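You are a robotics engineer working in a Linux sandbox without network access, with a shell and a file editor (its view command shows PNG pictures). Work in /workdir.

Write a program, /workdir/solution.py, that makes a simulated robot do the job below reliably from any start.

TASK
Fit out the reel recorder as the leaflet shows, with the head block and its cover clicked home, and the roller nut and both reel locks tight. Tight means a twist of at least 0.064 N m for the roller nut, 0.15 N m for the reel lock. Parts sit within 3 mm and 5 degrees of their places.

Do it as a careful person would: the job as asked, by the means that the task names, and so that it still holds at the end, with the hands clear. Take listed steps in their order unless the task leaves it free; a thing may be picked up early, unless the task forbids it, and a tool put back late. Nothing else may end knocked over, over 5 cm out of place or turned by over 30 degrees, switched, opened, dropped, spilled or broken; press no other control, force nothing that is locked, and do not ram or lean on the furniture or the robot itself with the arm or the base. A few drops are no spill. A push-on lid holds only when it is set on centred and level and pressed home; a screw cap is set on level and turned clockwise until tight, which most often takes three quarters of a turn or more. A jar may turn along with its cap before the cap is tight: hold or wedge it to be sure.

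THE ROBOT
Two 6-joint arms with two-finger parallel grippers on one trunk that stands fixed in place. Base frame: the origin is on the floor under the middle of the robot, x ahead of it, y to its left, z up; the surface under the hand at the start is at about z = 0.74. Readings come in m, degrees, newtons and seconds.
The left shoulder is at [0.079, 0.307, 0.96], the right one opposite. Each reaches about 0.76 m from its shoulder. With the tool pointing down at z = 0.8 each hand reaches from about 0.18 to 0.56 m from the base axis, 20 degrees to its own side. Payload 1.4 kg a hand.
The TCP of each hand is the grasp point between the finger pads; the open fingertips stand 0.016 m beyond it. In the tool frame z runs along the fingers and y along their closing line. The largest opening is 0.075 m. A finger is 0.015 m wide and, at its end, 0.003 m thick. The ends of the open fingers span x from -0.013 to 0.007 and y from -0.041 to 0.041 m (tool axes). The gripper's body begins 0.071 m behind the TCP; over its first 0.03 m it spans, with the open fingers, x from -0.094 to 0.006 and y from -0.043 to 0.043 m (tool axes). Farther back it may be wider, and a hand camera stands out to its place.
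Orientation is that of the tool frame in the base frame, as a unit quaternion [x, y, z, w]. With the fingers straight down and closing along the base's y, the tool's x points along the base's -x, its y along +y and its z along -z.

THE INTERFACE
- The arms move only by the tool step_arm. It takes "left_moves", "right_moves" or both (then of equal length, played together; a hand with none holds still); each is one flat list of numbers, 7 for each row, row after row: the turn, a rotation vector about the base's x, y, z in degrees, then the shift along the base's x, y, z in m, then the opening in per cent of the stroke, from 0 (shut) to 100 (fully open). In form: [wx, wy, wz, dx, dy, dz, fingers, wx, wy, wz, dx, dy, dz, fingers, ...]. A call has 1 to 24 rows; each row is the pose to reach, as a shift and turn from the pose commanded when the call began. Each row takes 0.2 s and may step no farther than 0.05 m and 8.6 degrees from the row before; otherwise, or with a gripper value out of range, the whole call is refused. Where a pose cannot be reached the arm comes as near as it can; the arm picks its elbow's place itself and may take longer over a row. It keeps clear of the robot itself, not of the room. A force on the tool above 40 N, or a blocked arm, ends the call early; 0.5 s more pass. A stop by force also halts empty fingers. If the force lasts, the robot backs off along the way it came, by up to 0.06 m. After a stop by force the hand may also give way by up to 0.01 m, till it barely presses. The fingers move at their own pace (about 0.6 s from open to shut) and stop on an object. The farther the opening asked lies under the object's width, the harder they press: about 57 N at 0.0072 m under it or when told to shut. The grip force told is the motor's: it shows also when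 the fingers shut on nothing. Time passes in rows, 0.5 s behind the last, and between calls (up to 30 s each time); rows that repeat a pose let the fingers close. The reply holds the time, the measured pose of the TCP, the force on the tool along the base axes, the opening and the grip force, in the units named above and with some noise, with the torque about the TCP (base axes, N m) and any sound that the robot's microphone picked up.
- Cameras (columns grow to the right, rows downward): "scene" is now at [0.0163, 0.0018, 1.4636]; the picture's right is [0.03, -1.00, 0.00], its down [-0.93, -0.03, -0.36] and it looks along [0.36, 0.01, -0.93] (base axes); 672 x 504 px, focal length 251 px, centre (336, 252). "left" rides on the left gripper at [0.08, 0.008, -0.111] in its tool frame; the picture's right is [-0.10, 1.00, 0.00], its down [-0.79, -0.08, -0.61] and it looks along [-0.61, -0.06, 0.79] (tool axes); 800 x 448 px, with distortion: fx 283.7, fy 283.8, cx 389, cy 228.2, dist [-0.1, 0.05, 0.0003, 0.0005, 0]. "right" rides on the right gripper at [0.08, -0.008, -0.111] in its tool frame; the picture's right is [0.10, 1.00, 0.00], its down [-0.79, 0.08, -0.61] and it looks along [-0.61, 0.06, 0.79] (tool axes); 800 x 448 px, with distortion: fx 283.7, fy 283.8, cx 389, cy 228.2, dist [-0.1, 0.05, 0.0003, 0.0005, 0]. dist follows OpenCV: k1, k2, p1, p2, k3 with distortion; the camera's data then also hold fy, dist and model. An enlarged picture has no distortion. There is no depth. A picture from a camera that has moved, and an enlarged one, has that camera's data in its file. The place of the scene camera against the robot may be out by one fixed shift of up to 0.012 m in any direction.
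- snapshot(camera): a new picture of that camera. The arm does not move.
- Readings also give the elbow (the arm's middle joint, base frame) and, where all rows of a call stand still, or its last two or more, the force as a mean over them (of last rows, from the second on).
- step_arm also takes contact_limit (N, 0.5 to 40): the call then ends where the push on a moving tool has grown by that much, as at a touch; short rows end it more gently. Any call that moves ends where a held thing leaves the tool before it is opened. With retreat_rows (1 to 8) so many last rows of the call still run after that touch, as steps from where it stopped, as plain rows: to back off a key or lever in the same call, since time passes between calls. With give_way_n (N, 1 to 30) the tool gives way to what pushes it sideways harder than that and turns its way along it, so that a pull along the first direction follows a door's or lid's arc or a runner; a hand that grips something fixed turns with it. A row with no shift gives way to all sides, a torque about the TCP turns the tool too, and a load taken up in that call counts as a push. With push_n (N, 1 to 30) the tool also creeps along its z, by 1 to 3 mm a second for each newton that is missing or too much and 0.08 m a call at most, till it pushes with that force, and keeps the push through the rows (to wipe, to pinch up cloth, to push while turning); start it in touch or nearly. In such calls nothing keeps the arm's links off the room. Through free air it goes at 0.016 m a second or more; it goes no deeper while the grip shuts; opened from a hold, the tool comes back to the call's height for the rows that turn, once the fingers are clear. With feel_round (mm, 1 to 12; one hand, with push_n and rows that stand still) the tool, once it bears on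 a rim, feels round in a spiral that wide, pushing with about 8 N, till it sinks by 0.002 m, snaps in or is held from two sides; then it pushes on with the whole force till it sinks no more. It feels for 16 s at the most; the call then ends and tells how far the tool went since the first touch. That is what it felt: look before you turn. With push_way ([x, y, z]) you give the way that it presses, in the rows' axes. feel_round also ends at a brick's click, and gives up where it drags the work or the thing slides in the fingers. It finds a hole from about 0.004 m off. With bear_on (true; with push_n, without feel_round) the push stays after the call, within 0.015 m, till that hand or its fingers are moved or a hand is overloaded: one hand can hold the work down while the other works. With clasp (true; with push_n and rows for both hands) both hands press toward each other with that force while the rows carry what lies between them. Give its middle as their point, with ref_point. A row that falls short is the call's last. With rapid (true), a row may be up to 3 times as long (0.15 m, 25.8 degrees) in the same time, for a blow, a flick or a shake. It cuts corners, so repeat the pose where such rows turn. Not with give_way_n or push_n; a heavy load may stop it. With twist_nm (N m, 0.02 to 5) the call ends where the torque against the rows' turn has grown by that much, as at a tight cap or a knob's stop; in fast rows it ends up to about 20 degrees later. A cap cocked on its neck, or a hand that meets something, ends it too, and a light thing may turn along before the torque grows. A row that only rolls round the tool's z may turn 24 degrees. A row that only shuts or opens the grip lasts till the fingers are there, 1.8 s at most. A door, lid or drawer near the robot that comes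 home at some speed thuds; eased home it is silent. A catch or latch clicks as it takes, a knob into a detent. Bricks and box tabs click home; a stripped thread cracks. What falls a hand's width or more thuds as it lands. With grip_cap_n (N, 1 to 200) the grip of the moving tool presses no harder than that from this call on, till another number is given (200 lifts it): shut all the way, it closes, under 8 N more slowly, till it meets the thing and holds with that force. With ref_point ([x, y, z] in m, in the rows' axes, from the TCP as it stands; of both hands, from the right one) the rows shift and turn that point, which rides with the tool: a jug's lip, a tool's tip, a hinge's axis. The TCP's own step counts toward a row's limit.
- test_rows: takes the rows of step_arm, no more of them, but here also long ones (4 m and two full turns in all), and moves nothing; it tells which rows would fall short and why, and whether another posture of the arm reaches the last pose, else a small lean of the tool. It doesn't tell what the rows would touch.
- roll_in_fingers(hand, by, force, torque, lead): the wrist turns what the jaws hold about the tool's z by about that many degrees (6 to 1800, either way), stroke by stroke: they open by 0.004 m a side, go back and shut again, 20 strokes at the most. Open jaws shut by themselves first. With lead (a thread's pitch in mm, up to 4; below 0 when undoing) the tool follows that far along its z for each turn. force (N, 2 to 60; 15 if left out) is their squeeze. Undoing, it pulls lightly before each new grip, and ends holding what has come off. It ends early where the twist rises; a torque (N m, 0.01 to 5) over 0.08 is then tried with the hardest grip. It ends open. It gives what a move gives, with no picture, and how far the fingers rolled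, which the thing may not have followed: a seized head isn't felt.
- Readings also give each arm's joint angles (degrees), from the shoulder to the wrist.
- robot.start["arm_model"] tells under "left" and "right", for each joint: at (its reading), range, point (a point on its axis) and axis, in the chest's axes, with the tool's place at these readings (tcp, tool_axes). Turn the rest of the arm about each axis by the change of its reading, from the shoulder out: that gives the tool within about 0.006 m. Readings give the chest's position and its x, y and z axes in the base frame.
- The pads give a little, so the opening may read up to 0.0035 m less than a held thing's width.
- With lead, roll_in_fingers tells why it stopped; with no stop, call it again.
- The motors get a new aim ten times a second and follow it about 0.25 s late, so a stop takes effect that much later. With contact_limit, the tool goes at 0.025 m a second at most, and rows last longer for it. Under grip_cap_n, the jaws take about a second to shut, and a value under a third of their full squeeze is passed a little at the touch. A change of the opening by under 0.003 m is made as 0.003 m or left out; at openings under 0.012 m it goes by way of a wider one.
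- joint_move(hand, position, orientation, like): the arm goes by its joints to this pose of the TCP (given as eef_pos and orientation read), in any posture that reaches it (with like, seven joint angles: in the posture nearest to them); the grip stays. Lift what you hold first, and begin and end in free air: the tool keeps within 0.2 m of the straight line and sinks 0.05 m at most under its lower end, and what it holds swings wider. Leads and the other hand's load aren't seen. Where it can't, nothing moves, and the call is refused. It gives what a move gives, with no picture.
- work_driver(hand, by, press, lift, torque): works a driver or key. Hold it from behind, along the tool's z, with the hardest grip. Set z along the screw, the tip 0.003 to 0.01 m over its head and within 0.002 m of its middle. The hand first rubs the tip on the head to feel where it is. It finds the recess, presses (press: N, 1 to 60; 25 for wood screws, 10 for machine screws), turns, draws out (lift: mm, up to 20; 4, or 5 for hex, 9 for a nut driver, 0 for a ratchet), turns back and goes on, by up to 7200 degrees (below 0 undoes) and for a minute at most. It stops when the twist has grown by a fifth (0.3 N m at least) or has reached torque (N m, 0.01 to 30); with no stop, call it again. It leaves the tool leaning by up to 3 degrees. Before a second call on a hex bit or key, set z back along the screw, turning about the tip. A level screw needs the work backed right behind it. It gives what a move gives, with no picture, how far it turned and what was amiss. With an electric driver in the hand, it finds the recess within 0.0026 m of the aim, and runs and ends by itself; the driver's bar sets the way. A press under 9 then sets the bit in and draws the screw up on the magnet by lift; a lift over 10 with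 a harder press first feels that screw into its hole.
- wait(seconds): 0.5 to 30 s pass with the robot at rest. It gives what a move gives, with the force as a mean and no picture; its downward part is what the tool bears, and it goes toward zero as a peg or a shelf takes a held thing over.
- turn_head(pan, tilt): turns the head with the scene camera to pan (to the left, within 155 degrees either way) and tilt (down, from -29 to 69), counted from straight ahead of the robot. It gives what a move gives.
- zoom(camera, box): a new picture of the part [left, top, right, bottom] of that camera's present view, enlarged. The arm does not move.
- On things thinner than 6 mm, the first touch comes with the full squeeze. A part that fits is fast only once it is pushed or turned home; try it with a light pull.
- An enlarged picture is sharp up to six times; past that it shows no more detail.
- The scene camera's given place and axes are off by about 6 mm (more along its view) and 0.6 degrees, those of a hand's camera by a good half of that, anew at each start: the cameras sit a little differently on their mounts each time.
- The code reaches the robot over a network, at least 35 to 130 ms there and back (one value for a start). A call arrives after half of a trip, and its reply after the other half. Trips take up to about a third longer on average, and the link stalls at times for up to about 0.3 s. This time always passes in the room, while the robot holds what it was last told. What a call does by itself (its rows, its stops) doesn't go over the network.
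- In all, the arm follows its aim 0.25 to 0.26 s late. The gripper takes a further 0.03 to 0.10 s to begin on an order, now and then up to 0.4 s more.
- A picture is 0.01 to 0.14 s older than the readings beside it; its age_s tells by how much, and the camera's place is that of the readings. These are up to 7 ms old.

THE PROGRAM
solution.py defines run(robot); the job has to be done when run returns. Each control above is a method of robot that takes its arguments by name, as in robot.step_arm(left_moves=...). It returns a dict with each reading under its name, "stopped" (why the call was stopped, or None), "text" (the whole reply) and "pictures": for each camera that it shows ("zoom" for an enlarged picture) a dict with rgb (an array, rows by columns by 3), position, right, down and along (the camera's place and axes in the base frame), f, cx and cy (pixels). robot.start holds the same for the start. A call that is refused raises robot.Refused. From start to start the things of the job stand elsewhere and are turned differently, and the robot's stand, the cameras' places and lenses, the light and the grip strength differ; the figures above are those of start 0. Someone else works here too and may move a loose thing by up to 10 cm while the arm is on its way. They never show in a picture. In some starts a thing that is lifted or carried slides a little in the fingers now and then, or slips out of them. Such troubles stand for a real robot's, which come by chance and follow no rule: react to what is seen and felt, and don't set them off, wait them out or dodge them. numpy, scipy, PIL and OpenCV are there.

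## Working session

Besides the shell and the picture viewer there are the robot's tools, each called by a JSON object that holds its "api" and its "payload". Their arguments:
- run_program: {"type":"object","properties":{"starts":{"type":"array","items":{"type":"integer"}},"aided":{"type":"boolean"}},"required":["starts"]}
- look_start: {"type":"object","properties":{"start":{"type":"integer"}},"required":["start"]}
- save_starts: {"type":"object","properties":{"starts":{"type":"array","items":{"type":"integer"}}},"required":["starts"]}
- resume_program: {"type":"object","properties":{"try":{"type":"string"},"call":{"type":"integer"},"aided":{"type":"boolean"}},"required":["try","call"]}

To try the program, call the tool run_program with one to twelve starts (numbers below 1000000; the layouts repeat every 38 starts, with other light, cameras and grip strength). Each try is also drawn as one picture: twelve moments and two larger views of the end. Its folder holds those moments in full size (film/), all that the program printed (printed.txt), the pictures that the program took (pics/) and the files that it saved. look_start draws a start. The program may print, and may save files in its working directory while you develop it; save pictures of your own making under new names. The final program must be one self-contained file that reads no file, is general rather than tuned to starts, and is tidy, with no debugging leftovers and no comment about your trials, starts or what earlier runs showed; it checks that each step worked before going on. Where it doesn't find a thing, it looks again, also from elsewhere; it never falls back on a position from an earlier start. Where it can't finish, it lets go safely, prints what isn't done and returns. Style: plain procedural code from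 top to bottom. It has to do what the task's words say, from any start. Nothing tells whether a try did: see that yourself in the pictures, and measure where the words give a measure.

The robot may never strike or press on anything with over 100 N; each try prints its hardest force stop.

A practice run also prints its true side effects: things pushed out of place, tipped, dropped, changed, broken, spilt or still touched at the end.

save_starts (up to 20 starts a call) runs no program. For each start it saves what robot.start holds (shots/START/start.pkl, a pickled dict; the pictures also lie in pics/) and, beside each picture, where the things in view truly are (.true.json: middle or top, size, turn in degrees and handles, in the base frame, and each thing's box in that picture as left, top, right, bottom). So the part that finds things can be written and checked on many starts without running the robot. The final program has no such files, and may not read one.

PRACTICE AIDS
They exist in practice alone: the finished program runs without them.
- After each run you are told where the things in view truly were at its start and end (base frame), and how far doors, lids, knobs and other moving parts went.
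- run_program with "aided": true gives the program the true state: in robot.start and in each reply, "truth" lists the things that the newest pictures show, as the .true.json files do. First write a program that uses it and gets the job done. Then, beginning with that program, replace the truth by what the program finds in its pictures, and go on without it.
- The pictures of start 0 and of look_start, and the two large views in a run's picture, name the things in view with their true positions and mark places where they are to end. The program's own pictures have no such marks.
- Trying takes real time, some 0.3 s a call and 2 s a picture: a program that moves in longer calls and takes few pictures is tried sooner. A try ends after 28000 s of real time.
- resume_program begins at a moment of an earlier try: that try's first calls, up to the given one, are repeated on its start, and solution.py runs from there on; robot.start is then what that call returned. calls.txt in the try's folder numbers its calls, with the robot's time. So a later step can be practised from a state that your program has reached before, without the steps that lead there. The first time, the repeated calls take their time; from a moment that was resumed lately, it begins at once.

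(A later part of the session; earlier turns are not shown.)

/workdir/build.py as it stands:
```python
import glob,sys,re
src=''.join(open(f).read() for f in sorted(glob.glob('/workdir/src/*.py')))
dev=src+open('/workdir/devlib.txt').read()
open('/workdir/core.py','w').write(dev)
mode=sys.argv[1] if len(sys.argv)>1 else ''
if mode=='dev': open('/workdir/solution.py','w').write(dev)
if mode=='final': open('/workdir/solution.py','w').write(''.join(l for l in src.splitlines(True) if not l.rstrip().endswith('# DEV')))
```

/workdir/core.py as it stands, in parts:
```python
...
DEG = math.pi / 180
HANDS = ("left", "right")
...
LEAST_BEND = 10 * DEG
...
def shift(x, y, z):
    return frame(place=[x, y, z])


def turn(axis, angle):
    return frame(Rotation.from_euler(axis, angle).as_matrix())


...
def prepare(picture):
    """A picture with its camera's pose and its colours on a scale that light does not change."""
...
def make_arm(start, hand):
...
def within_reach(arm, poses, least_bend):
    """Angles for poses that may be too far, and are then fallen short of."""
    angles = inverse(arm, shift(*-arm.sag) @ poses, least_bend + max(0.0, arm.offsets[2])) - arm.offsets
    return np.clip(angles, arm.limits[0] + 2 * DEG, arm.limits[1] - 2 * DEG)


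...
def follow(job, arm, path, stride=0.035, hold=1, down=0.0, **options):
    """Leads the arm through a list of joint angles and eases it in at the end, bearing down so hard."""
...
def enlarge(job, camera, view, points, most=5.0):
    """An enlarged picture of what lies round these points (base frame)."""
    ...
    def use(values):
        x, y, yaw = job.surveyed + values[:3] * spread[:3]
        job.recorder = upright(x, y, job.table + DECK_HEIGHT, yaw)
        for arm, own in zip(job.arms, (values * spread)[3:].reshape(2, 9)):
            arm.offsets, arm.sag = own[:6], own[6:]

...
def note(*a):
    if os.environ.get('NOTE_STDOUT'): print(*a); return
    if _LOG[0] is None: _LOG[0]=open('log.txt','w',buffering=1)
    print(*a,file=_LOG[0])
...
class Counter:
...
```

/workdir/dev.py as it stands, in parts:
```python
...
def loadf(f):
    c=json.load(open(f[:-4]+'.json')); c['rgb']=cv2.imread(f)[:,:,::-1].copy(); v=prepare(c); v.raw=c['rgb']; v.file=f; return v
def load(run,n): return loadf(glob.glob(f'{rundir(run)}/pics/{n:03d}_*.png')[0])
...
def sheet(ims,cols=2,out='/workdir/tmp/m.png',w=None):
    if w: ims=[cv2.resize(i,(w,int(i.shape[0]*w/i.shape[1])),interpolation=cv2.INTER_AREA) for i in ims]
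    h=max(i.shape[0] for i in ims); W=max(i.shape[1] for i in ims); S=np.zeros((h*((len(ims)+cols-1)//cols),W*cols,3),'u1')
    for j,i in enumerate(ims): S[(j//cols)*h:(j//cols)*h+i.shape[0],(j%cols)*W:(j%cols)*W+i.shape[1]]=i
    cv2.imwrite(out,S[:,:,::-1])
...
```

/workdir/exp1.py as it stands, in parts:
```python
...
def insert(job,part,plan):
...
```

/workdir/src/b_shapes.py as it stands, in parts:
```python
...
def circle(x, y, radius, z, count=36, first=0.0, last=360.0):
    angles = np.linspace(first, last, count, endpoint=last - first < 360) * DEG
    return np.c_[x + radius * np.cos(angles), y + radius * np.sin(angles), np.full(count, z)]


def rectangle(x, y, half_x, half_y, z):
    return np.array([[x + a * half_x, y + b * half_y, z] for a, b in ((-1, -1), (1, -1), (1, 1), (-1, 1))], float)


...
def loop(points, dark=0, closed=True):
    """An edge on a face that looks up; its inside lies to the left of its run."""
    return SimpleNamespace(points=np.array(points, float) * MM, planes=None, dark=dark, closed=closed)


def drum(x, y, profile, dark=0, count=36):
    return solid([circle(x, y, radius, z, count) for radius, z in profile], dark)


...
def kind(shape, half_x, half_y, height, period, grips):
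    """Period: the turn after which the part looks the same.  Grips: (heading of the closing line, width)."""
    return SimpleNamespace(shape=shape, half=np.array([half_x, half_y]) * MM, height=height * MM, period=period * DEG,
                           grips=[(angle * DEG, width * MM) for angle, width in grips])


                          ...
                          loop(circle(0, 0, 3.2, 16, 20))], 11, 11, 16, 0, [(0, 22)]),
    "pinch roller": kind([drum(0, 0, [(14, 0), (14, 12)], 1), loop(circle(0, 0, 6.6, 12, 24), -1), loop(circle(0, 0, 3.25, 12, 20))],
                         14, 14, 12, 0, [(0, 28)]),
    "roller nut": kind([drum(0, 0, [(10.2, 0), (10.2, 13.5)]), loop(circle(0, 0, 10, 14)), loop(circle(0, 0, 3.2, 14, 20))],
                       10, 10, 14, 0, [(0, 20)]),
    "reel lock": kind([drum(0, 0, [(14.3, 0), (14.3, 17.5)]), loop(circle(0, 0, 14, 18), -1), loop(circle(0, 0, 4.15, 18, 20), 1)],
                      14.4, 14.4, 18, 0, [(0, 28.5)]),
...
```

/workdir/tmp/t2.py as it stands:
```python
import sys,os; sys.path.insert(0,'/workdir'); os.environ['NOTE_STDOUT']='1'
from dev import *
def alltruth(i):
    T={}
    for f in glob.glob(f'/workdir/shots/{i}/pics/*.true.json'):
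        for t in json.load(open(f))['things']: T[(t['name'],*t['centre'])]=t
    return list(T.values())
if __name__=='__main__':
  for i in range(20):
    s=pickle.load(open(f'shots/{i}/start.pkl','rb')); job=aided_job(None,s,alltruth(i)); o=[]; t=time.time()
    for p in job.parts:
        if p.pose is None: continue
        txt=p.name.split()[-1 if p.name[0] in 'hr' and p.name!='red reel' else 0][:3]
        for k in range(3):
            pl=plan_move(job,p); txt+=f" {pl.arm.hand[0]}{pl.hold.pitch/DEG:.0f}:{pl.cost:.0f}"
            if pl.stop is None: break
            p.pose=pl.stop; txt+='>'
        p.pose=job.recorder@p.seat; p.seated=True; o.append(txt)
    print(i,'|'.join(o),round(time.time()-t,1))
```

View /workdir/tmp/m.png

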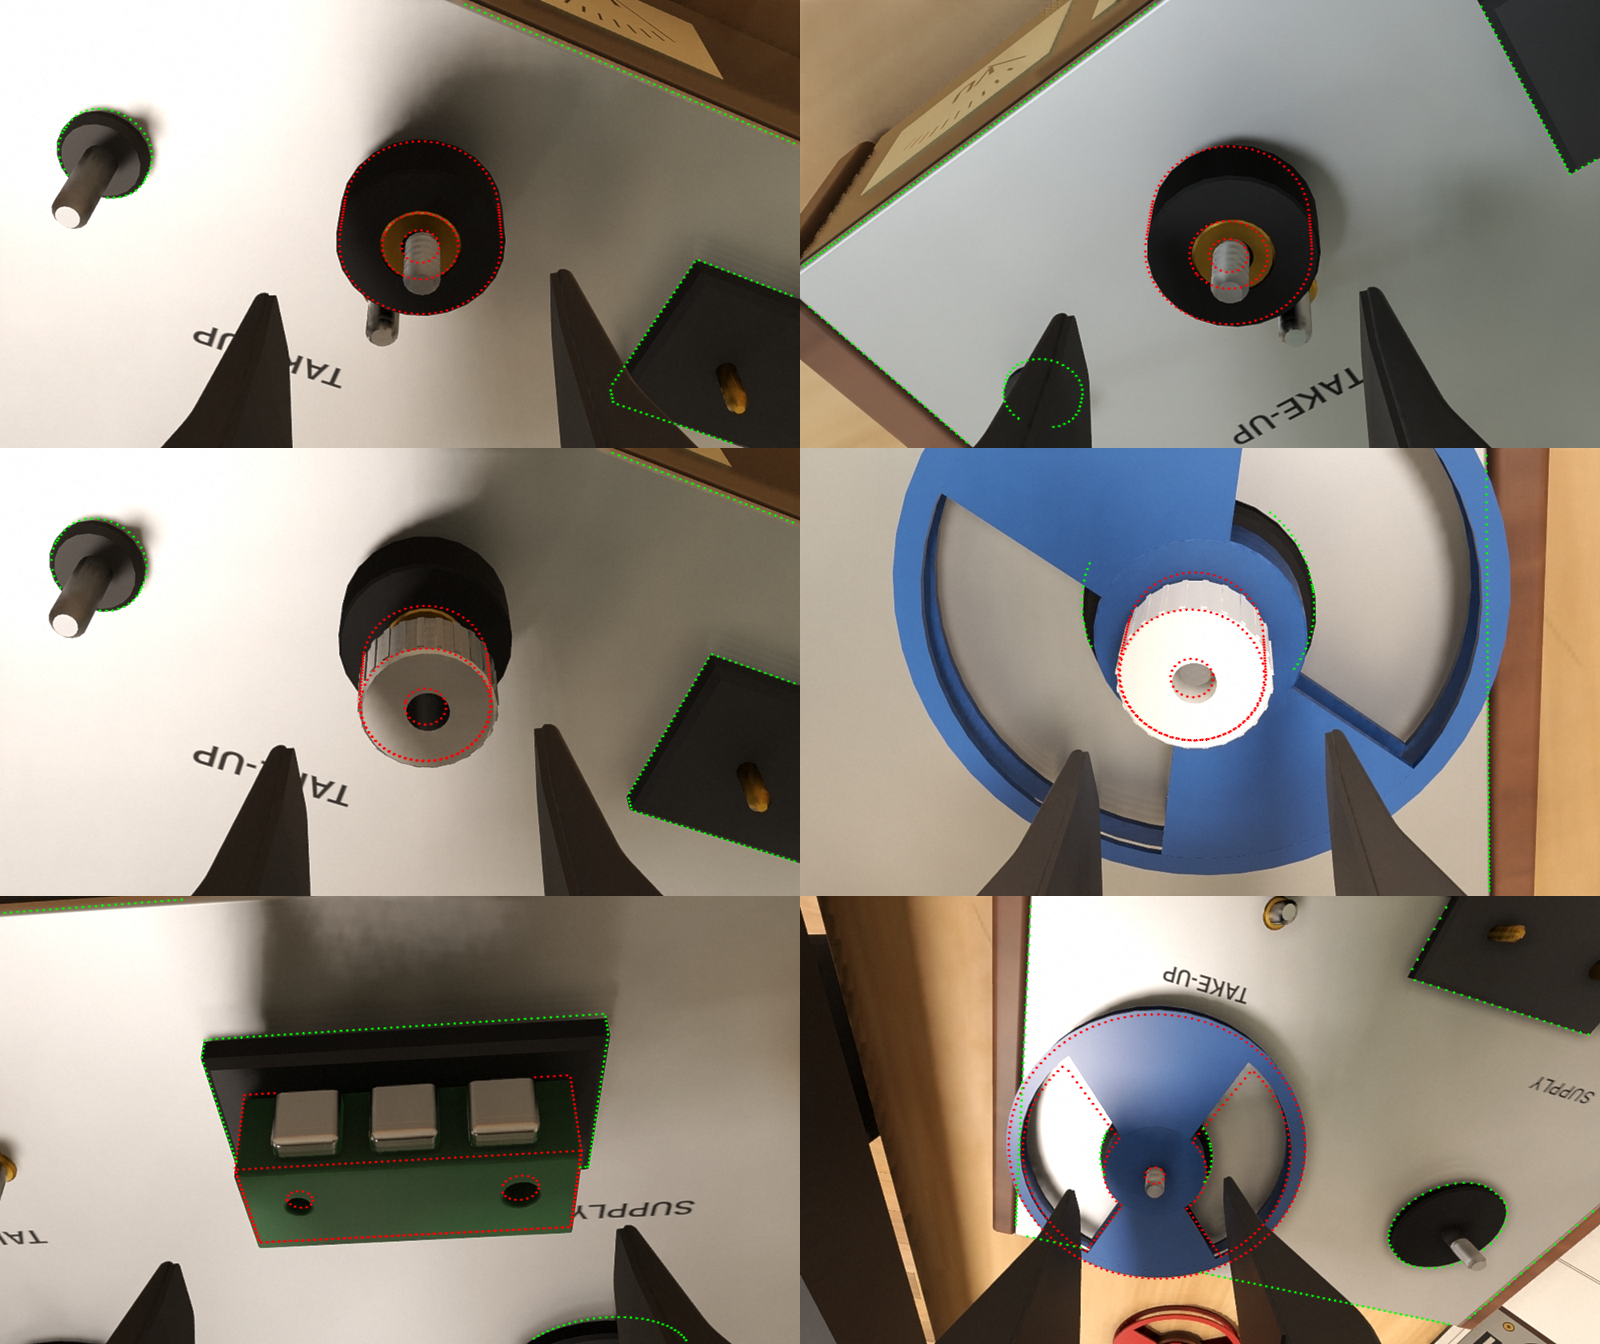

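```bash
cd /workdir
python3 - <<'E'
s=open('/workdir/src/b_shapes.py').read()
s=s.replace('''kind([drum(0, 0, [(14, 0), (14, 12)], 1), loop(circle(0, 0, 6.6, 12, 24), -1), loop(circle(0, 0, 3.25, 12, 20))],''','''kind([drum(0, 0, [(14.35, 0), (14.35, 12)], 1), loop(circle(0, 0, 6.75, 12, 24), -1), loop(circle(0, 0, 3.3, 12, 20))],''')
s=s.replace('''kind([drum(0, 0, [(10.2, 0), (10.2, 13.5)]), loop(circle(0, 0, 10, 14)), loop(circle(0, 0, 3.2, 14, 20))],''','''kind([drum(0, 0, [(10.45, 0), (10.45, 13.5)]), loop(circle(0, 0, 10.25, 14)), loop(circle(0, 0, 3.3, 14, 20))],''')
s=s.replace('''kind([drum(0, 0, [(14.3, 0), (14.3, 17.5)]), loop(circle(0, 0, 14, 18), -1), loop(circle(0, 0, 4.15, 18, 20), 1)],''','''kind([drum(0, 0, [(14.75, 0), (14.75, 17.5)]), loop(circle(0, 0, 14.4, 18), -1), loop(circle(0, 0, 4.25, 18, 20), 1)],''')
open('/workdir/src/b_shapes.py','w').write(s)
E
python3 build.py
cat > tmp/t3.py <<'E'
import sys; sys.path.insert(0,'/workdir/tmp')
from t2 import *
import collections
D=collections.defaultdict(list)
for i in range(20):
    for t in alltruth(i): D[t['name']].append((*t['centre'],*t['size']))
for k,v in D.items(): v=np.array(v); print(k,len(v),(v.min(0)*1000).round(),(v.max(0)*1000).round())
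E
python3 tmp/t3.py
cat > solution.py <<'E'
import sys; sys.path.insert(0,'/workdir')
from exp2 import *
def run(robot):
    robot=Counter(robot); start=robot.start
    job=SimpleNamespace(robot=robot,reply=start,arms=[make_arm(start,h) for h in HANDS],table=0.74)
    for arm in job.arms:
        side=1 if arm.hand=='left' else -1
        goal=shift(*arm.base[:2],job.table+0.25)@turn("z",side*75*DEG)@shift(0.22,0,0)@turn("y",math.pi)
        follow(job,arm,[within_reach(arm,goal,LEAST_BEND)])
    r=robot.turn_head(pan=7,tilt=58); note(list(r.keys()),list(r.get('pictures',{}).keys()))
    view=prepare(robot.snapshot(camera='scene')['pictures']['scene'])
    pickle.dump(robot.truth,open('truth.pkl','wb'))
    for x in (0.24,0.45,0.66):
        for y in (-0.44,-0.1,0.24,0.58):
            enlarge(job,'scene',view,rectangle(x,y,0.115,0.18,0.745))
E
```

```text
reel recorder 20 [320. -59. 790. 306. 224. 101.] [506. 260. 790. 306. 224. 101.]
guide roller 40 [ 205. -444.  748.   23.   22.   16.] [648. 645. 748.  23.  22.  16.]
rubber pinch roller 20 [315. 215. 746.  29.  28.  12.] [781. 651. 746.  29.  28.  12.]
red tape reel 20 [ 300. -484.  746.  127.  127.   12.] [560.   1. 746. 127. 127.  12.]
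empty blue reel 20 [280. 211. 746. 127. 127.  12.] [629. 506. 746. 127. 127.  12.]
head block 20 [226. 274. 749.  60.  26.  19.] [670. 693. 749.  60.  26.  19.]
head cover 20 [ 237. -536.  756.   79.   41.   32.] [778. -84. 756.  79.  41.  32.]
roller nut 19 [ 219. -452.  747.   21.   20.   14.] [659. 183. 747.  21.  20.  14.]
reel lock 40 [ 210. -454.  749.   30.   29.   18.] [678. 704. 749.  30.  29.  18.]
recorder leaflet 1 [698.   9. 873. 420. 193. 265.] [698.   9. 873. 420. 193. 265.]
```

{"api": "run_program", "payload": {"starts": [38,39,40,43,44,45,46,50,54,55,56,57], "aided": true}}

```text
start 38: the program ran to its end; ended at 10 s after 16 calls; force stops 0; side effects: none; picture: runs/012_start38/film.png
truly, at the start (base frame, m): reel recorder middle [0.416, 0.049, 0.79], turned -8.0 degrees; guide roller middle [0.553, 0.243, 0.748], turned -3.0 degrees; guide roller middle [0.387, -0.423, 0.748], turned -52.0 degrees; rubber pinch roller middle [0.453, 0.251, 0.746], turned 64.0 degrees; red tape reel middle [0.393, -0.19, 0.746], turned -130.0 degrees; empty blue reel middle [0.629, 0.41, 0.746], turned -160.0 degrees; head block middle [0.484, 0.422, 0.749], turned 107.0 degrees; head cover middle [0.451, -0.344, 0.756], turned -54.0 degrees; roller nut middle [0.473, -0.45, 0.747], turned 74.0 degrees; reel lock middle [0.315, 0.295, 0.749], turned 107.0 degrees; reel lock middle [0.534, -0.177, 0.749], turned -104.0 degrees
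truly, at the end (base frame, m): reel recorder middle [0.416, 0.049, 0.79], turned -8.0 degrees; guide roller middle [0.553, 0.243, 0.748], turned -3.0 degrees; guide roller middle [0.387, -0.423, 0.748], turned -52.0 degrees; rubber pinch roller middle [0.453, 0.251, 0.746], turned 64.0 degrees; red tape reel middle [0.393, -0.19, 0.746], turned -130.0 degrees; empty blue reel middle [0.629, 0.41, 0.746], turned -160.0 degrees; head block middle [0.484, 0.422, 0.749], turned 107.0 degrees; head cover middle [0.451, -0.344, 0.756], turned -54.0 degrees; roller nut middle [0.473, -0.45, 0.747], turned 74.0 degrees; reel lock middle [0.315, 0.295, 0.749], turned 107.0 degrees; reel lock middle [0.534, -0.177, 0.749], turned -104.0 degrees

start 39: the program ran to its end; ended at 10 s after 16 calls; force stops 0; side effects: none; picture: runs/012_start39/film.png
truly, at the start (base frame, m): reel recorder middle [0.409, 0.069, 0.79], turned 10.0 degrees; guide roller middle [0.47, 0.251, 0.748], turned -162.0 degrees; guide roller middle [0.428, -0.335, 0.748], turned -169.0 degrees; rubber pinch roller middle [0.604, 0.251, 0.746], turned -121.0 degrees; red tape reel middle [0.354, -0.198, 0.746], turned 99.0 degrees; empty blue reel middle [0.343, 0.37, 0.746], turned 106.0 degrees; head block middle [0.587, 0.325, 0.749], turned 143.0 degrees; head cover middle [0.509, -0.341, 0.756], turned -170.0 degrees; roller nut middle [0.63, -0.158, 0.747], turned 147.0 degrees; reel lock middle [0.599, 0.613, 0.749], turned -39.0 degrees; reel lock middle [0.454, -0.454, 0.749], turned 151.0 degrees
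truly, at the end (base frame, m): reel recorder middle [0.409, 0.069, 0.79], turned 10.0 degrees; guide roller middle [0.47, 0.251, 0.748], turned -162.0 degrees; guide roller middle [0.428, -0.335, 0.748], turned -169.0 degrees; rubber pinch roller middle [0.604, 0.251, 0.746], turned -121.0 degrees; red tape reel middle [0.354, -0.198, 0.746], turned 99.0 degrees; empty blue reel middle [0.343, 0.37, 0.746], turned 106.0 degrees; head block middle [0.587, 0.325, 0.749], turned 143.0 degrees; head cover middle [0.509, -0.341, 0.756], turned -170.0 degrees; roller nut middle [0.63, -0.158, 0.747], turned 147.0 degrees; reel lock middle [0.599, 0.613, 0.749], turned -39.0 degrees; reel lock middle [0.454, -0.454, 0.749], turned 151.0 degrees

start 40: the program ran to its end; ended at 9 s after 16 calls; force stops 0; side effects: none; picture: runs/012_start40/film.png
truly, at the start (base frame, m): reel recorder middle [0.361, 0.02, 0.79], turned -90.0 degrees; guide roller middle [0.265, 0.331, 0.748], turned -139.0 degrees; guide roller middle [0.456, -0.426, 0.748], turned -131.0 degrees; rubber pinch roller middle [0.335, 0.402, 0.746], turned 122.0 degrees; red tape reel middle [0.441, -0.24, 0.746], turned -58.0 degrees; empty blue reel middle [0.42, 0.258, 0.746], turned -96.0 degrees; head block middle [0.535, 0.401, 0.749], turned -86.0 degrees; head cover middle [0.363, -0.51, 0.756], turned 48.0 degrees; reel lock middle [0.542, 0.193, 0.749], turned 113.0 degrees; reel lock middle [0.633, -0.391, 0.749], turned -51.0 degrees
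truly, at the end (base frame, m): reel recorder middle [0.361, 0.02, 0.79], turned -90.0 degrees; guide roller middle [0.265, 0.331, 0.748], turned -139.0 degrees; guide roller middle [0.456, -0.426, 0.748], turned -131.0 degrees; rubber pinch roller middle [0.335, 0.402, 0.746], turned 122.0 degrees; red tape reel middle [0.441, -0.24, 0.746], turned -58.0 degrees; empty blue reel middle [0.42, 0.258, 0.746], turned -96.0 degrees; head block middle [0.535, 0.401, 0.749], turned -86.0 degrees; head cover middle [0.363, -0.51, 0.756], turned 48.0 degrees; roller nut middle [0.545, -0.436, 0.747], turned -168.0 degrees; reel lock middle [0.542, 0.193, 0.749], turned 113.0 degrees; reel lock middle [0.633, -0.391, 0.749], turned -51.0 degrees

start 43: the program ran to its end; ended at 9 s after 16 calls; force stops 0; side effects: none; picture: runs/012_start43/film.png
truly, at the start (base frame, m): reel recorder middle [0.463, 0.099, 0.79], turned -93.0 degrees; guide roller middle [0.575, 0.458, 0.748], turned 18.0 degrees; guide roller middle [0.648, -0.31, 0.748], turned 60.0 degrees; rubber pinch roller middle [0.436, 0.651, 0.746], turned 0.0 degrees; red tape reel middle [0.45, -0.168, 0.746], turned -48.0 degrees; empty blue reel middle [0.508, 0.358, 0.746], turned -86.0 degrees; head block middle [0.658, 0.372, 0.749], turned 94.0 degrees; head cover middle [0.747, -0.222, 0.756], turned -69.0 degrees; roller nut middle [0.398, -0.353, 0.747], turned 48.0 degrees; reel lock middle [0.639, 0.298, 0.749], turned -71.0 degrees; reel lock middle [0.552, -0.322, 0.749], turned -133.0 degrees
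truly, at the end (base frame, m): reel recorder middle [0.463, 0.099, 0.79], turned -93.0 degrees; guide roller middle [0.575, 0.458, 0.748], turned 18.0 degrees; guide roller middle [0.648, -0.31, 0.748], turned 60.0 degrees; rubber pinch roller middle [0.436, 0.651, 0.746], turned 0.0 degrees; red tape reel middle [0.45, -0.168, 0.746], turned -48.0 degrees; empty blue reel middle [0.508, 0.358, 0.746], turned -86.0 degrees; head block middle [0.658, 0.372, 0.749], turned 94.0 degrees; head cover middle [0.747, -0.222, 0.756], turned -69.0 degrees; roller nut middle [0.398, -0.353, 0.747], turned 48.0 degrees; reel lock middle [0.639, 0.298, 0.749], turned -71.0 degrees; reel lock middle [0.552, -0.322, 0.749], turned -133.0 degrees

start 44: the program ran to its end; ended at 9 s after 16 calls; force stops 0; side effects: none; picture: runs/012_start44/film.png
truly, at the start (base frame, m): reel recorder middle [0.345, -0.023, 0.79], turned 174.0 degrees; guide roller middle [0.55, 0.428, 0.748], turned -37.0 degrees; guide roller middle [0.573, 0.016, 0.748], turned 110.0 degrees; rubber pinch roller middle [0.602, 0.426, 0.746], turned 116.0 degrees; red tape reel middle [0.371, -0.283, 0.746], turned -42.0 degrees; empty blue reel middle [0.595, 0.231, 0.746], turned 56.0 degrees; head block middle [0.304, 0.307, 0.749], turned 153.0 degrees; head cover middle [0.373, -0.436, 0.756], turned 117.0 degrees; roller nut middle [0.492, -0.25, 0.747], turned 1.0 degrees; reel lock middle [0.39, 0.284, 0.749], turned 54.0 degrees; reel lock middle [0.477, -0.404, 0.749], turned -2.0 degrees; recorder leaflet middle [0.709, -0.097, 0.873], turned -90.0 degrees
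truly, at the end (base frame, m): reel recorder middle [0.345, -0.023, 0.79], turned 174.0 degrees; guide roller middle [0.55, 0.428, 0.748], turned -37.0 degrees; guide roller middle [0.573, 0.016, 0.748], turned 110.0 degrees; rubber pinch roller middle [0.602, 0.426, 0.746], turned 116.0 degrees; red tape reel middle [0.371, -0.283, 0.746], turned -42.0 degrees; empty blue reel middle [0.595, 0.231, 0.746], turned 56.0 degrees; head block middle [0.304, 0.307, 0.749], turned 153.0 degrees; head cover middle [0.373, -0.436, 0.756], turned 117.0 degrees; roller nut middle [0.492, -0.25, 0.747], turned 1.0 degrees; reel lock middle [0.39, 0.284, 0.749], turned 54.0 degrees; reel lock middle [0.477, -0.404, 0.749], turned -2.0 degrees

start 45: the program ran to its end; ended at 11 s after 16 calls; force stops 0; side effects: none; picture: runs/012_start45/film.png
truly, at the start (base frame, m): reel recorder middle [0.435, 0.104, 0.79], turned 1.0 degrees; guide roller middle [0.535, 0.56, 0.748], turned -128.0 degrees; guide roller middle [0.645, -0.195, 0.748], turned 48.0 degrees; rubber pinch roller middle [0.609, 0.503, 0.746], turned -100.0 degrees; red tape reel middle [0.415, -0.129, 0.746], turned -106.0 degrees; empty blue reel middle [0.498, 0.336, 0.746], turned -100.0 degrees; head block middle [0.67, 0.394, 0.749], turned 111.0 degrees; head cover middle [0.51, -0.312, 0.756], turned -94.0 degrees; roller nut middle [0.409, -0.389, 0.747], turned -13.0 degrees; reel lock middle [0.379, 0.504, 0.749], turned -129.0 degrees; reel lock middle [0.364, -0.244, 0.749], turned -126.0 degrees
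truly, at the end (base frame, m): reel recorder middle [0.435, 0.104, 0.79], turned 1.0 degrees; guide roller middle [0.535, 0.56, 0.748], turned -128.0 degrees; guide roller middle [0.645, -0.195, 0.748], turned 48.0 degrees; rubber pinch roller middle [0.609, 0.503, 0.746], turned -100.0 degrees; red tape reel middle [0.415, -0.129, 0.746], turned -106.0 degrees; empty blue reel middle [0.498, 0.336, 0.746], turned -100.0 degrees; head block middle [0.67, 0.394, 0.749], turned 111.0 degrees; head cover middle [0.51, -0.312, 0.756], turned -94.0 degrees; roller nut middle [0.409, -0.389, 0.747], turned -13.0 degrees; reel lock middle [0.379, 0.504, 0.749], turned -129.0 degrees; reel lock middle [0.364, -0.244, 0.749], turned -126.0 degrees

start 46: the program ran to its end; ended at 9 s after 16 calls; force stops 0; side effects: none; picture: runs/012_start46/film.png
truly, at the start (base frame, m): reel recorder middle [0.32, 0.021, 0.79], turned -82.0 degrees; guide roller middle [0.567, 0.479, 0.748], turned 6.0 degrees; guide roller middle [0.205, -0.211, 0.748], turned -81.0 degrees; rubber pinch roller middle [0.568, 0.416, 0.746], turned -50.0 degrees; red tape reel middle [0.425, -0.247, 0.746], turned 179.0 degrees; empty blue reel middle [0.396, 0.359, 0.746], turned -27.0 degrees; head block middle [0.249, 0.316, 0.749], turned 155.0 degrees; head cover middle [0.298, -0.244, 0.756], turned -4.0 degrees; roller nut middle [0.41, -0.421, 0.747], turned -55.0 degrees; reel lock middle [0.297, 0.546, 0.749], turned -126.0 degrees; reel lock middle [0.576, -0.175, 0.749], turned -22.0 degrees
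truly, at the end (base frame, m): reel recorder middle [0.32, 0.021, 0.79], turned -82.0 degrees; guide roller middle [0.567, 0.479, 0.748], turned 6.0 degrees; guide roller middle [0.205, -0.211, 0.748], turned -81.0 degrees; rubber pinch roller middle [0.568, 0.416, 0.746], turned -50.0 degrees; red tape reel middle [0.425, -0.247, 0.746], turned 179.0 degrees; empty blue reel middle [0.396, 0.359, 0.746], turned -27.0 degrees; head block middle [0.249, 0.316, 0.749], turned 155.0 degrees; head cover middle [0.298, -0.244, 0.756], turned -4.0 degrees; roller nut middle [0.41, -0.421, 0.747], turned -55.0 degrees; reel lock middle [0.297, 0.546, 0.749], turned -126.0 degrees; reel lock middle [0.576, -0.175, 0.749], turned -22.0 degrees

start 50: the program ran to its end; ended at 10 s after 16 calls; force stops 0; side effects: none; picture: runs/012_start50/film.png
truly, at the start (base frame, m): reel recorder middle [0.393, 0.034, 0.79], turned -97.0 degrees; guide roller middle [0.449, 0.588, 0.748], turned -129.0 degrees; guide roller middle [0.604, -0.119, 0.748], turned -167.0 degrees; rubber pinch roller middle [0.455, 0.497, 0.746], turned -64.0 degrees; red tape reel middle [0.526, -0.262, 0.746], turned 166.0 degrees; empty blue reel middle [0.414, 0.31, 0.746], turned -72.0 degrees; head block middle [0.297, 0.33, 0.749], turned -85.0 degrees; head cover middle [0.394, -0.484, 0.756], turned 48.0 degrees; roller nut middle [0.57, 0.029, 0.747], turned -116.0 degrees; reel lock middle [0.568, 0.524, 0.749], turned 159.0 degrees; reel lock middle [0.268, -0.219, 0.749], turned -95.0 degrees
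truly, at the end (base frame, m): reel recorder middle [0.393, 0.034, 0.79], turned -97.0 degrees; guide roller middle [0.449, 0.588, 0.748], turned -129.0 degrees; guide roller middle [0.604, -0.119, 0.748], turned -167.0 degrees; rubber pinch roller middle [0.455, 0.497, 0.746], turned -64.0 degrees; red tape reel middle [0.526, -0.262, 0.746], turned 166.0 degrees; empty blue reel middle [0.414, 0.31, 0.746], turned -72.0 degrees; head block middle [0.297, 0.33, 0.749], turned -85.0 degrees; head cover middle [0.394, -0.484, 0.756], turned 48.0 degrees; roller nut middle [0.57, 0.029, 0.747], turned -116.0 degrees; reel lock middle [0.568, 0.524, 0.749], turned 159.0 degrees; reel lock middle [0.268, -0.219, 0.749], turned -95.0 degrees

start 54: the program ran to its end; ended at 9 s after 16 calls; force stops 0; side effects: none; picture: runs/012_start54/film.png
truly, at the start (base frame, m): reel recorder middle [0.35, 0.022, 0.79], turned -85.0 degrees; guide roller middle [0.343, 0.392, 0.748], turned -1.0 degrees; guide roller middle [0.557, -0.162, 0.748], turned 158.0 degrees; rubber pinch roller middle [0.548, 0.489, 0.746], turned 83.0 degrees; red tape reel middle [0.423, -0.238, 0.746], turned -76.0 degrees; empty blue reel middle [0.393, 0.282, 0.746], turned -173.0 degrees; head block middle [0.538, 0.365, 0.749], turned 42.0 degrees; head cover middle [0.354, -0.468, 0.756], turned -109.0 degrees; roller nut middle [0.454, -0.376, 0.747], turned -172.0 degrees; reel lock middle [0.267, 0.238, 0.749], turned 93.0 degrees; reel lock middle [0.21, -0.18, 0.749], turned -32.0 degrees
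truly, at the end (base frame, m): reel recorder middle [0.35, 0.022, 0.79], turned -85.0 degrees; guide roller middle [0.343, 0.392, 0.748], turned -1.0 degrees; guide roller middle [0.557, -0.162, 0.748], turned 158.0 degrees; rubber pinch roller middle [0.548, 0.489, 0.746], turned 83.0 degrees; red tape reel middle [0.423, -0.238, 0.746], turned -76.0 degrees; empty blue reel middle [0.393, 0.282, 0.746], turned -173.0 degrees; head block middle [0.538, 0.365, 0.749], turned 42.0 degrees; head cover middle [0.354, -0.468, 0.756], turned -109.0 degrees; roller nut middle [0.454, -0.376, 0.747], turned -172.0 degrees; reel lock middle [0.267, 0.238, 0.749], turned 93.0 degrees; reel lock middle [0.21, -0.18, 0.749], turned -32.0 degrees

start 55: the program ran to its end; ended at 9 s after 16 calls; force stops 0; side effects: none; picture: runs/012_start55/film.png
truly, at the start (base frame, m): reel recorder middle [0.417, 0.192, 0.79], turned -3.0 degrees; guide roller middle [0.35, 0.346, 0.748], turned -98.0 degrees; guide roller middle [0.534, -0.182, 0.748], turned 29.0 degrees; rubber pinch roller middle [0.492, 0.503, 0.746], turned 97.0 degrees; red tape reel middle [0.3, -0.057, 0.746], turned 175.0 degrees; empty blue reel middle [0.447, 0.405, 0.746], turned -88.0 degrees; head block middle [0.307, 0.589, 0.749], turned -7.0 degrees; head cover middle [0.662, -0.227, 0.756], turned 115.0 degrees; roller nut middle [0.497, -0.301, 0.747], turned -178.0 degrees; reel lock middle [0.678, 0.478, 0.749], turned 149.0 degrees; reel lock middle [0.508, -0.12, 0.749], turned -128.0 degrees; recorder leaflet middle [0.713, 0.155, 0.873], turned -93.0 degrees
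truly, at the end (base frame, m): reel recorder middle [0.417, 0.192, 0.79], turned -3.0 degrees; guide roller middle [0.35, 0.346, 0.748], turned -98.0 degrees; guide roller middle [0.534, -0.182, 0.748], turned 29.0 degrees; rubber pinch roller middle [0.492, 0.503, 0.746], turned 97.0 degrees; red tape reel middle [0.3, -0.057, 0.746], turned 175.0 degrees; empty blue reel middle [0.447, 0.405, 0.746], turned -88.0 degrees; head block middle [0.307, 0.589, 0.749], turned -7.0 degrees; head cover middle [0.662, -0.227, 0.756], turned 115.0 degrees; roller nut middle [0.497, -0.301, 0.747], turned -178.0 degrees; reel lock middle [0.678, 0.478, 0.749], turned 149.0 degrees; reel lock middle [0.508, -0.12, 0.749], turned -128.0 degrees

start 56: the program ran to its end; ended at 9 s after 16 calls; force stops 0; side effects: none; picture: runs/012_start56/film.png
truly, at the start (base frame, m): reel recorder middle [0.506, -0.059, 0.79], turned -90.0 degrees; guide roller middle [0.579, 0.249, 0.748], turned 175.0 degrees; guide roller middle [0.564, -0.321, 0.748], turned -1.0 degrees; rubber pinch roller middle [0.781, 0.329, 0.746], turned -164.0 degrees; red tape reel middle [0.56, -0.485, 0.746], turned 46.0 degrees; empty blue reel middle [0.438, 0.21, 0.746], turned -45.0 degrees; head block middle [0.451, 0.445, 0.749], turned -19.0 degrees; head cover middle [0.778, -0.29, 0.756], turned -116.0 degrees; roller nut middle [0.334, -0.212, 0.747], turned 155.0 degrees; reel lock middle [0.556, 0.373, 0.749], turned 114.0 degrees; reel lock middle [0.426, -0.349, 0.749], turned 55.0 degrees
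truly, at the end (base frame, m): reel recorder middle [0.506, -0.059, 0.79], turned -90.0 degrees; guide roller middle [0.579, 0.249, 0.748], turned 175.0 degrees; guide roller middle [0.564, -0.321, 0.748], turned -1.0 degrees; rubber pinch roller middle [0.781, 0.329, 0.746], turned -164.0 degrees; red tape reel middle [0.56, -0.485, 0.746], turned 46.0 degrees; empty blue reel middle [0.438, 0.21, 0.746], turned -45.0 degrees; head block middle [0.451, 0.445, 0.749], turned -19.0 degrees; head cover middle [0.778, -0.29, 0.756], turned -116.0 degrees; roller nut middle [0.334, -0.212, 0.747], turned 155.0 degrees; reel lock middle [0.556, 0.373, 0.749], turned 114.0 degrees; reel lock middle [0.426, -0.349, 0.749], turned 55.0 degrees

start 57: the program ran to its end; ended at 9 s after 16 calls; force stops 0; side effects: none; picture: runs/012_start57/film.png
truly, at the start (base frame, m): reel recorder middle [0.406, 0.183, 0.79], turned -91.0 degrees; guide roller middle [0.604, 0.613, 0.748], turned 54.0 degrees; guide roller middle [0.352, -0.189, 0.748], turned 109.0 degrees; rubber pinch roller middle [0.483, 0.405, 0.746], turned 111.0 degrees; red tape reel middle [0.334, -0.076, 0.746], turned -8.0 degrees; empty blue reel middle [0.339, 0.443, 0.746], turned -106.0 degrees; head block middle [0.569, 0.274, 0.749], turned -150.0 degrees; head cover middle [0.555, -0.084, 0.756], turned 18.0 degrees; roller nut middle [0.535, -0.157, 0.747], turned 133.0 degrees; reel lock middle [0.495, 0.641, 0.749], turned -172.0 degrees; reel lock middle [0.431, -0.265, 0.749], turned -170.0 degrees
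truly, at the end (base frame, m): reel recorder middle [0.406, 0.183, 0.79], turned -91.0 degrees; guide roller middle [0.604, 0.613, 0.748], turned 54.0 degrees; guide roller middle [0.352, -0.189, 0.748], turned 109.0 degrees; rubber pinch roller middle [0.483, 0.405, 0.746], turned 111.0 degrees; red tape reel middle [0.334, -0.076, 0.746], turned -8.0 degrees; empty blue reel middle [0.339, 0.443, 0.746], turned -106.0 degrees; head block middle [0.569, 0.274, 0.749], turned -150.0 degrees; head cover middle [0.555, -0.084, 0.756], turned 18.0 degrees; roller nut middle [0.535, -0.157, 0.747], turned 133.0 degrees; reel lock middle [0.495, 0.641, 0.749], turned -172.0 degrees; reel lock middle [0.431, -0.265, 0.749], turned -170.0 degrees
```

```bash
cd /workdir && cat > tmp/sv.py <<'E'
import sys,os; sys.path.insert(0,'/workdir'); sys.path.insert(0,'/workdir/tmp')
from t2 import *
STARTS=[38,39,40,43,44,45,46,50,54,55,56,57]
def views(s):
    fs=sorted(glob.glob(f'/workdir/runs/012_start{s}/pics/*.png'))
    z=[loadf(f) for f in fs if 'zoom' in f]; w=loadf([f for f in fs if 'scene' in f][-1]); return w,z
def truth(s):
    T={(t['name'],*t['centre']):t for t in alltruth(s%38)}
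    for t in pickle.load(open(f'/workdir/runs/012_start{s}/truth.pkl','rb')): T[(t['name'],*t['centre'])]=t
    return list(T.values())
if __name__=='__main__':
    sheet([views(s)[0].raw for s in STARTS],4,w=480)
E
python3 tmp/sv.py; head -3 runs/012_start38/log.txt | cut -c1-300; ls runs/012_start38/pics | grep png
```

```text
[1 t3 l send14] p [116.79 510.4  989.92] lag [ 0.56 -0.82  0.34  0.4   0.75 -0.62] F [1.2, 5.1, 2.2] op 75.0  
[2 t7 r send15] p [ 115.8 -512.4  991.1] lag [-0.5  -0.65  0.55 -0.59 -0.05 -0.74] F [1.5, -4.0, 3.1] op 75.0  
['stopped', 'text', 'clock', 'left_eef_pos', 'left_orientation', 'left_ft_force', 'left_ft_torque', 'left_opening', 'left_grip_force', 'left_joint angles', 'left_elbow', 'right_eef_pos', 'right_orientation', 'right_ft_force', 'right_ft_torque', 'right_opening', 'right_grip_force', 'right_joint angle
000_left.png
000_right.png
000_scene.png
005_scene.png
006_zoom.png
007_zoom.png
008_zoom.png
009_zoom.png
010_zoom.png
011_zoom.png
012_zoom.png
013_zoom.png
014_zoom.png
015_zoom.png
016_zoom.png
017_zoom.png
```

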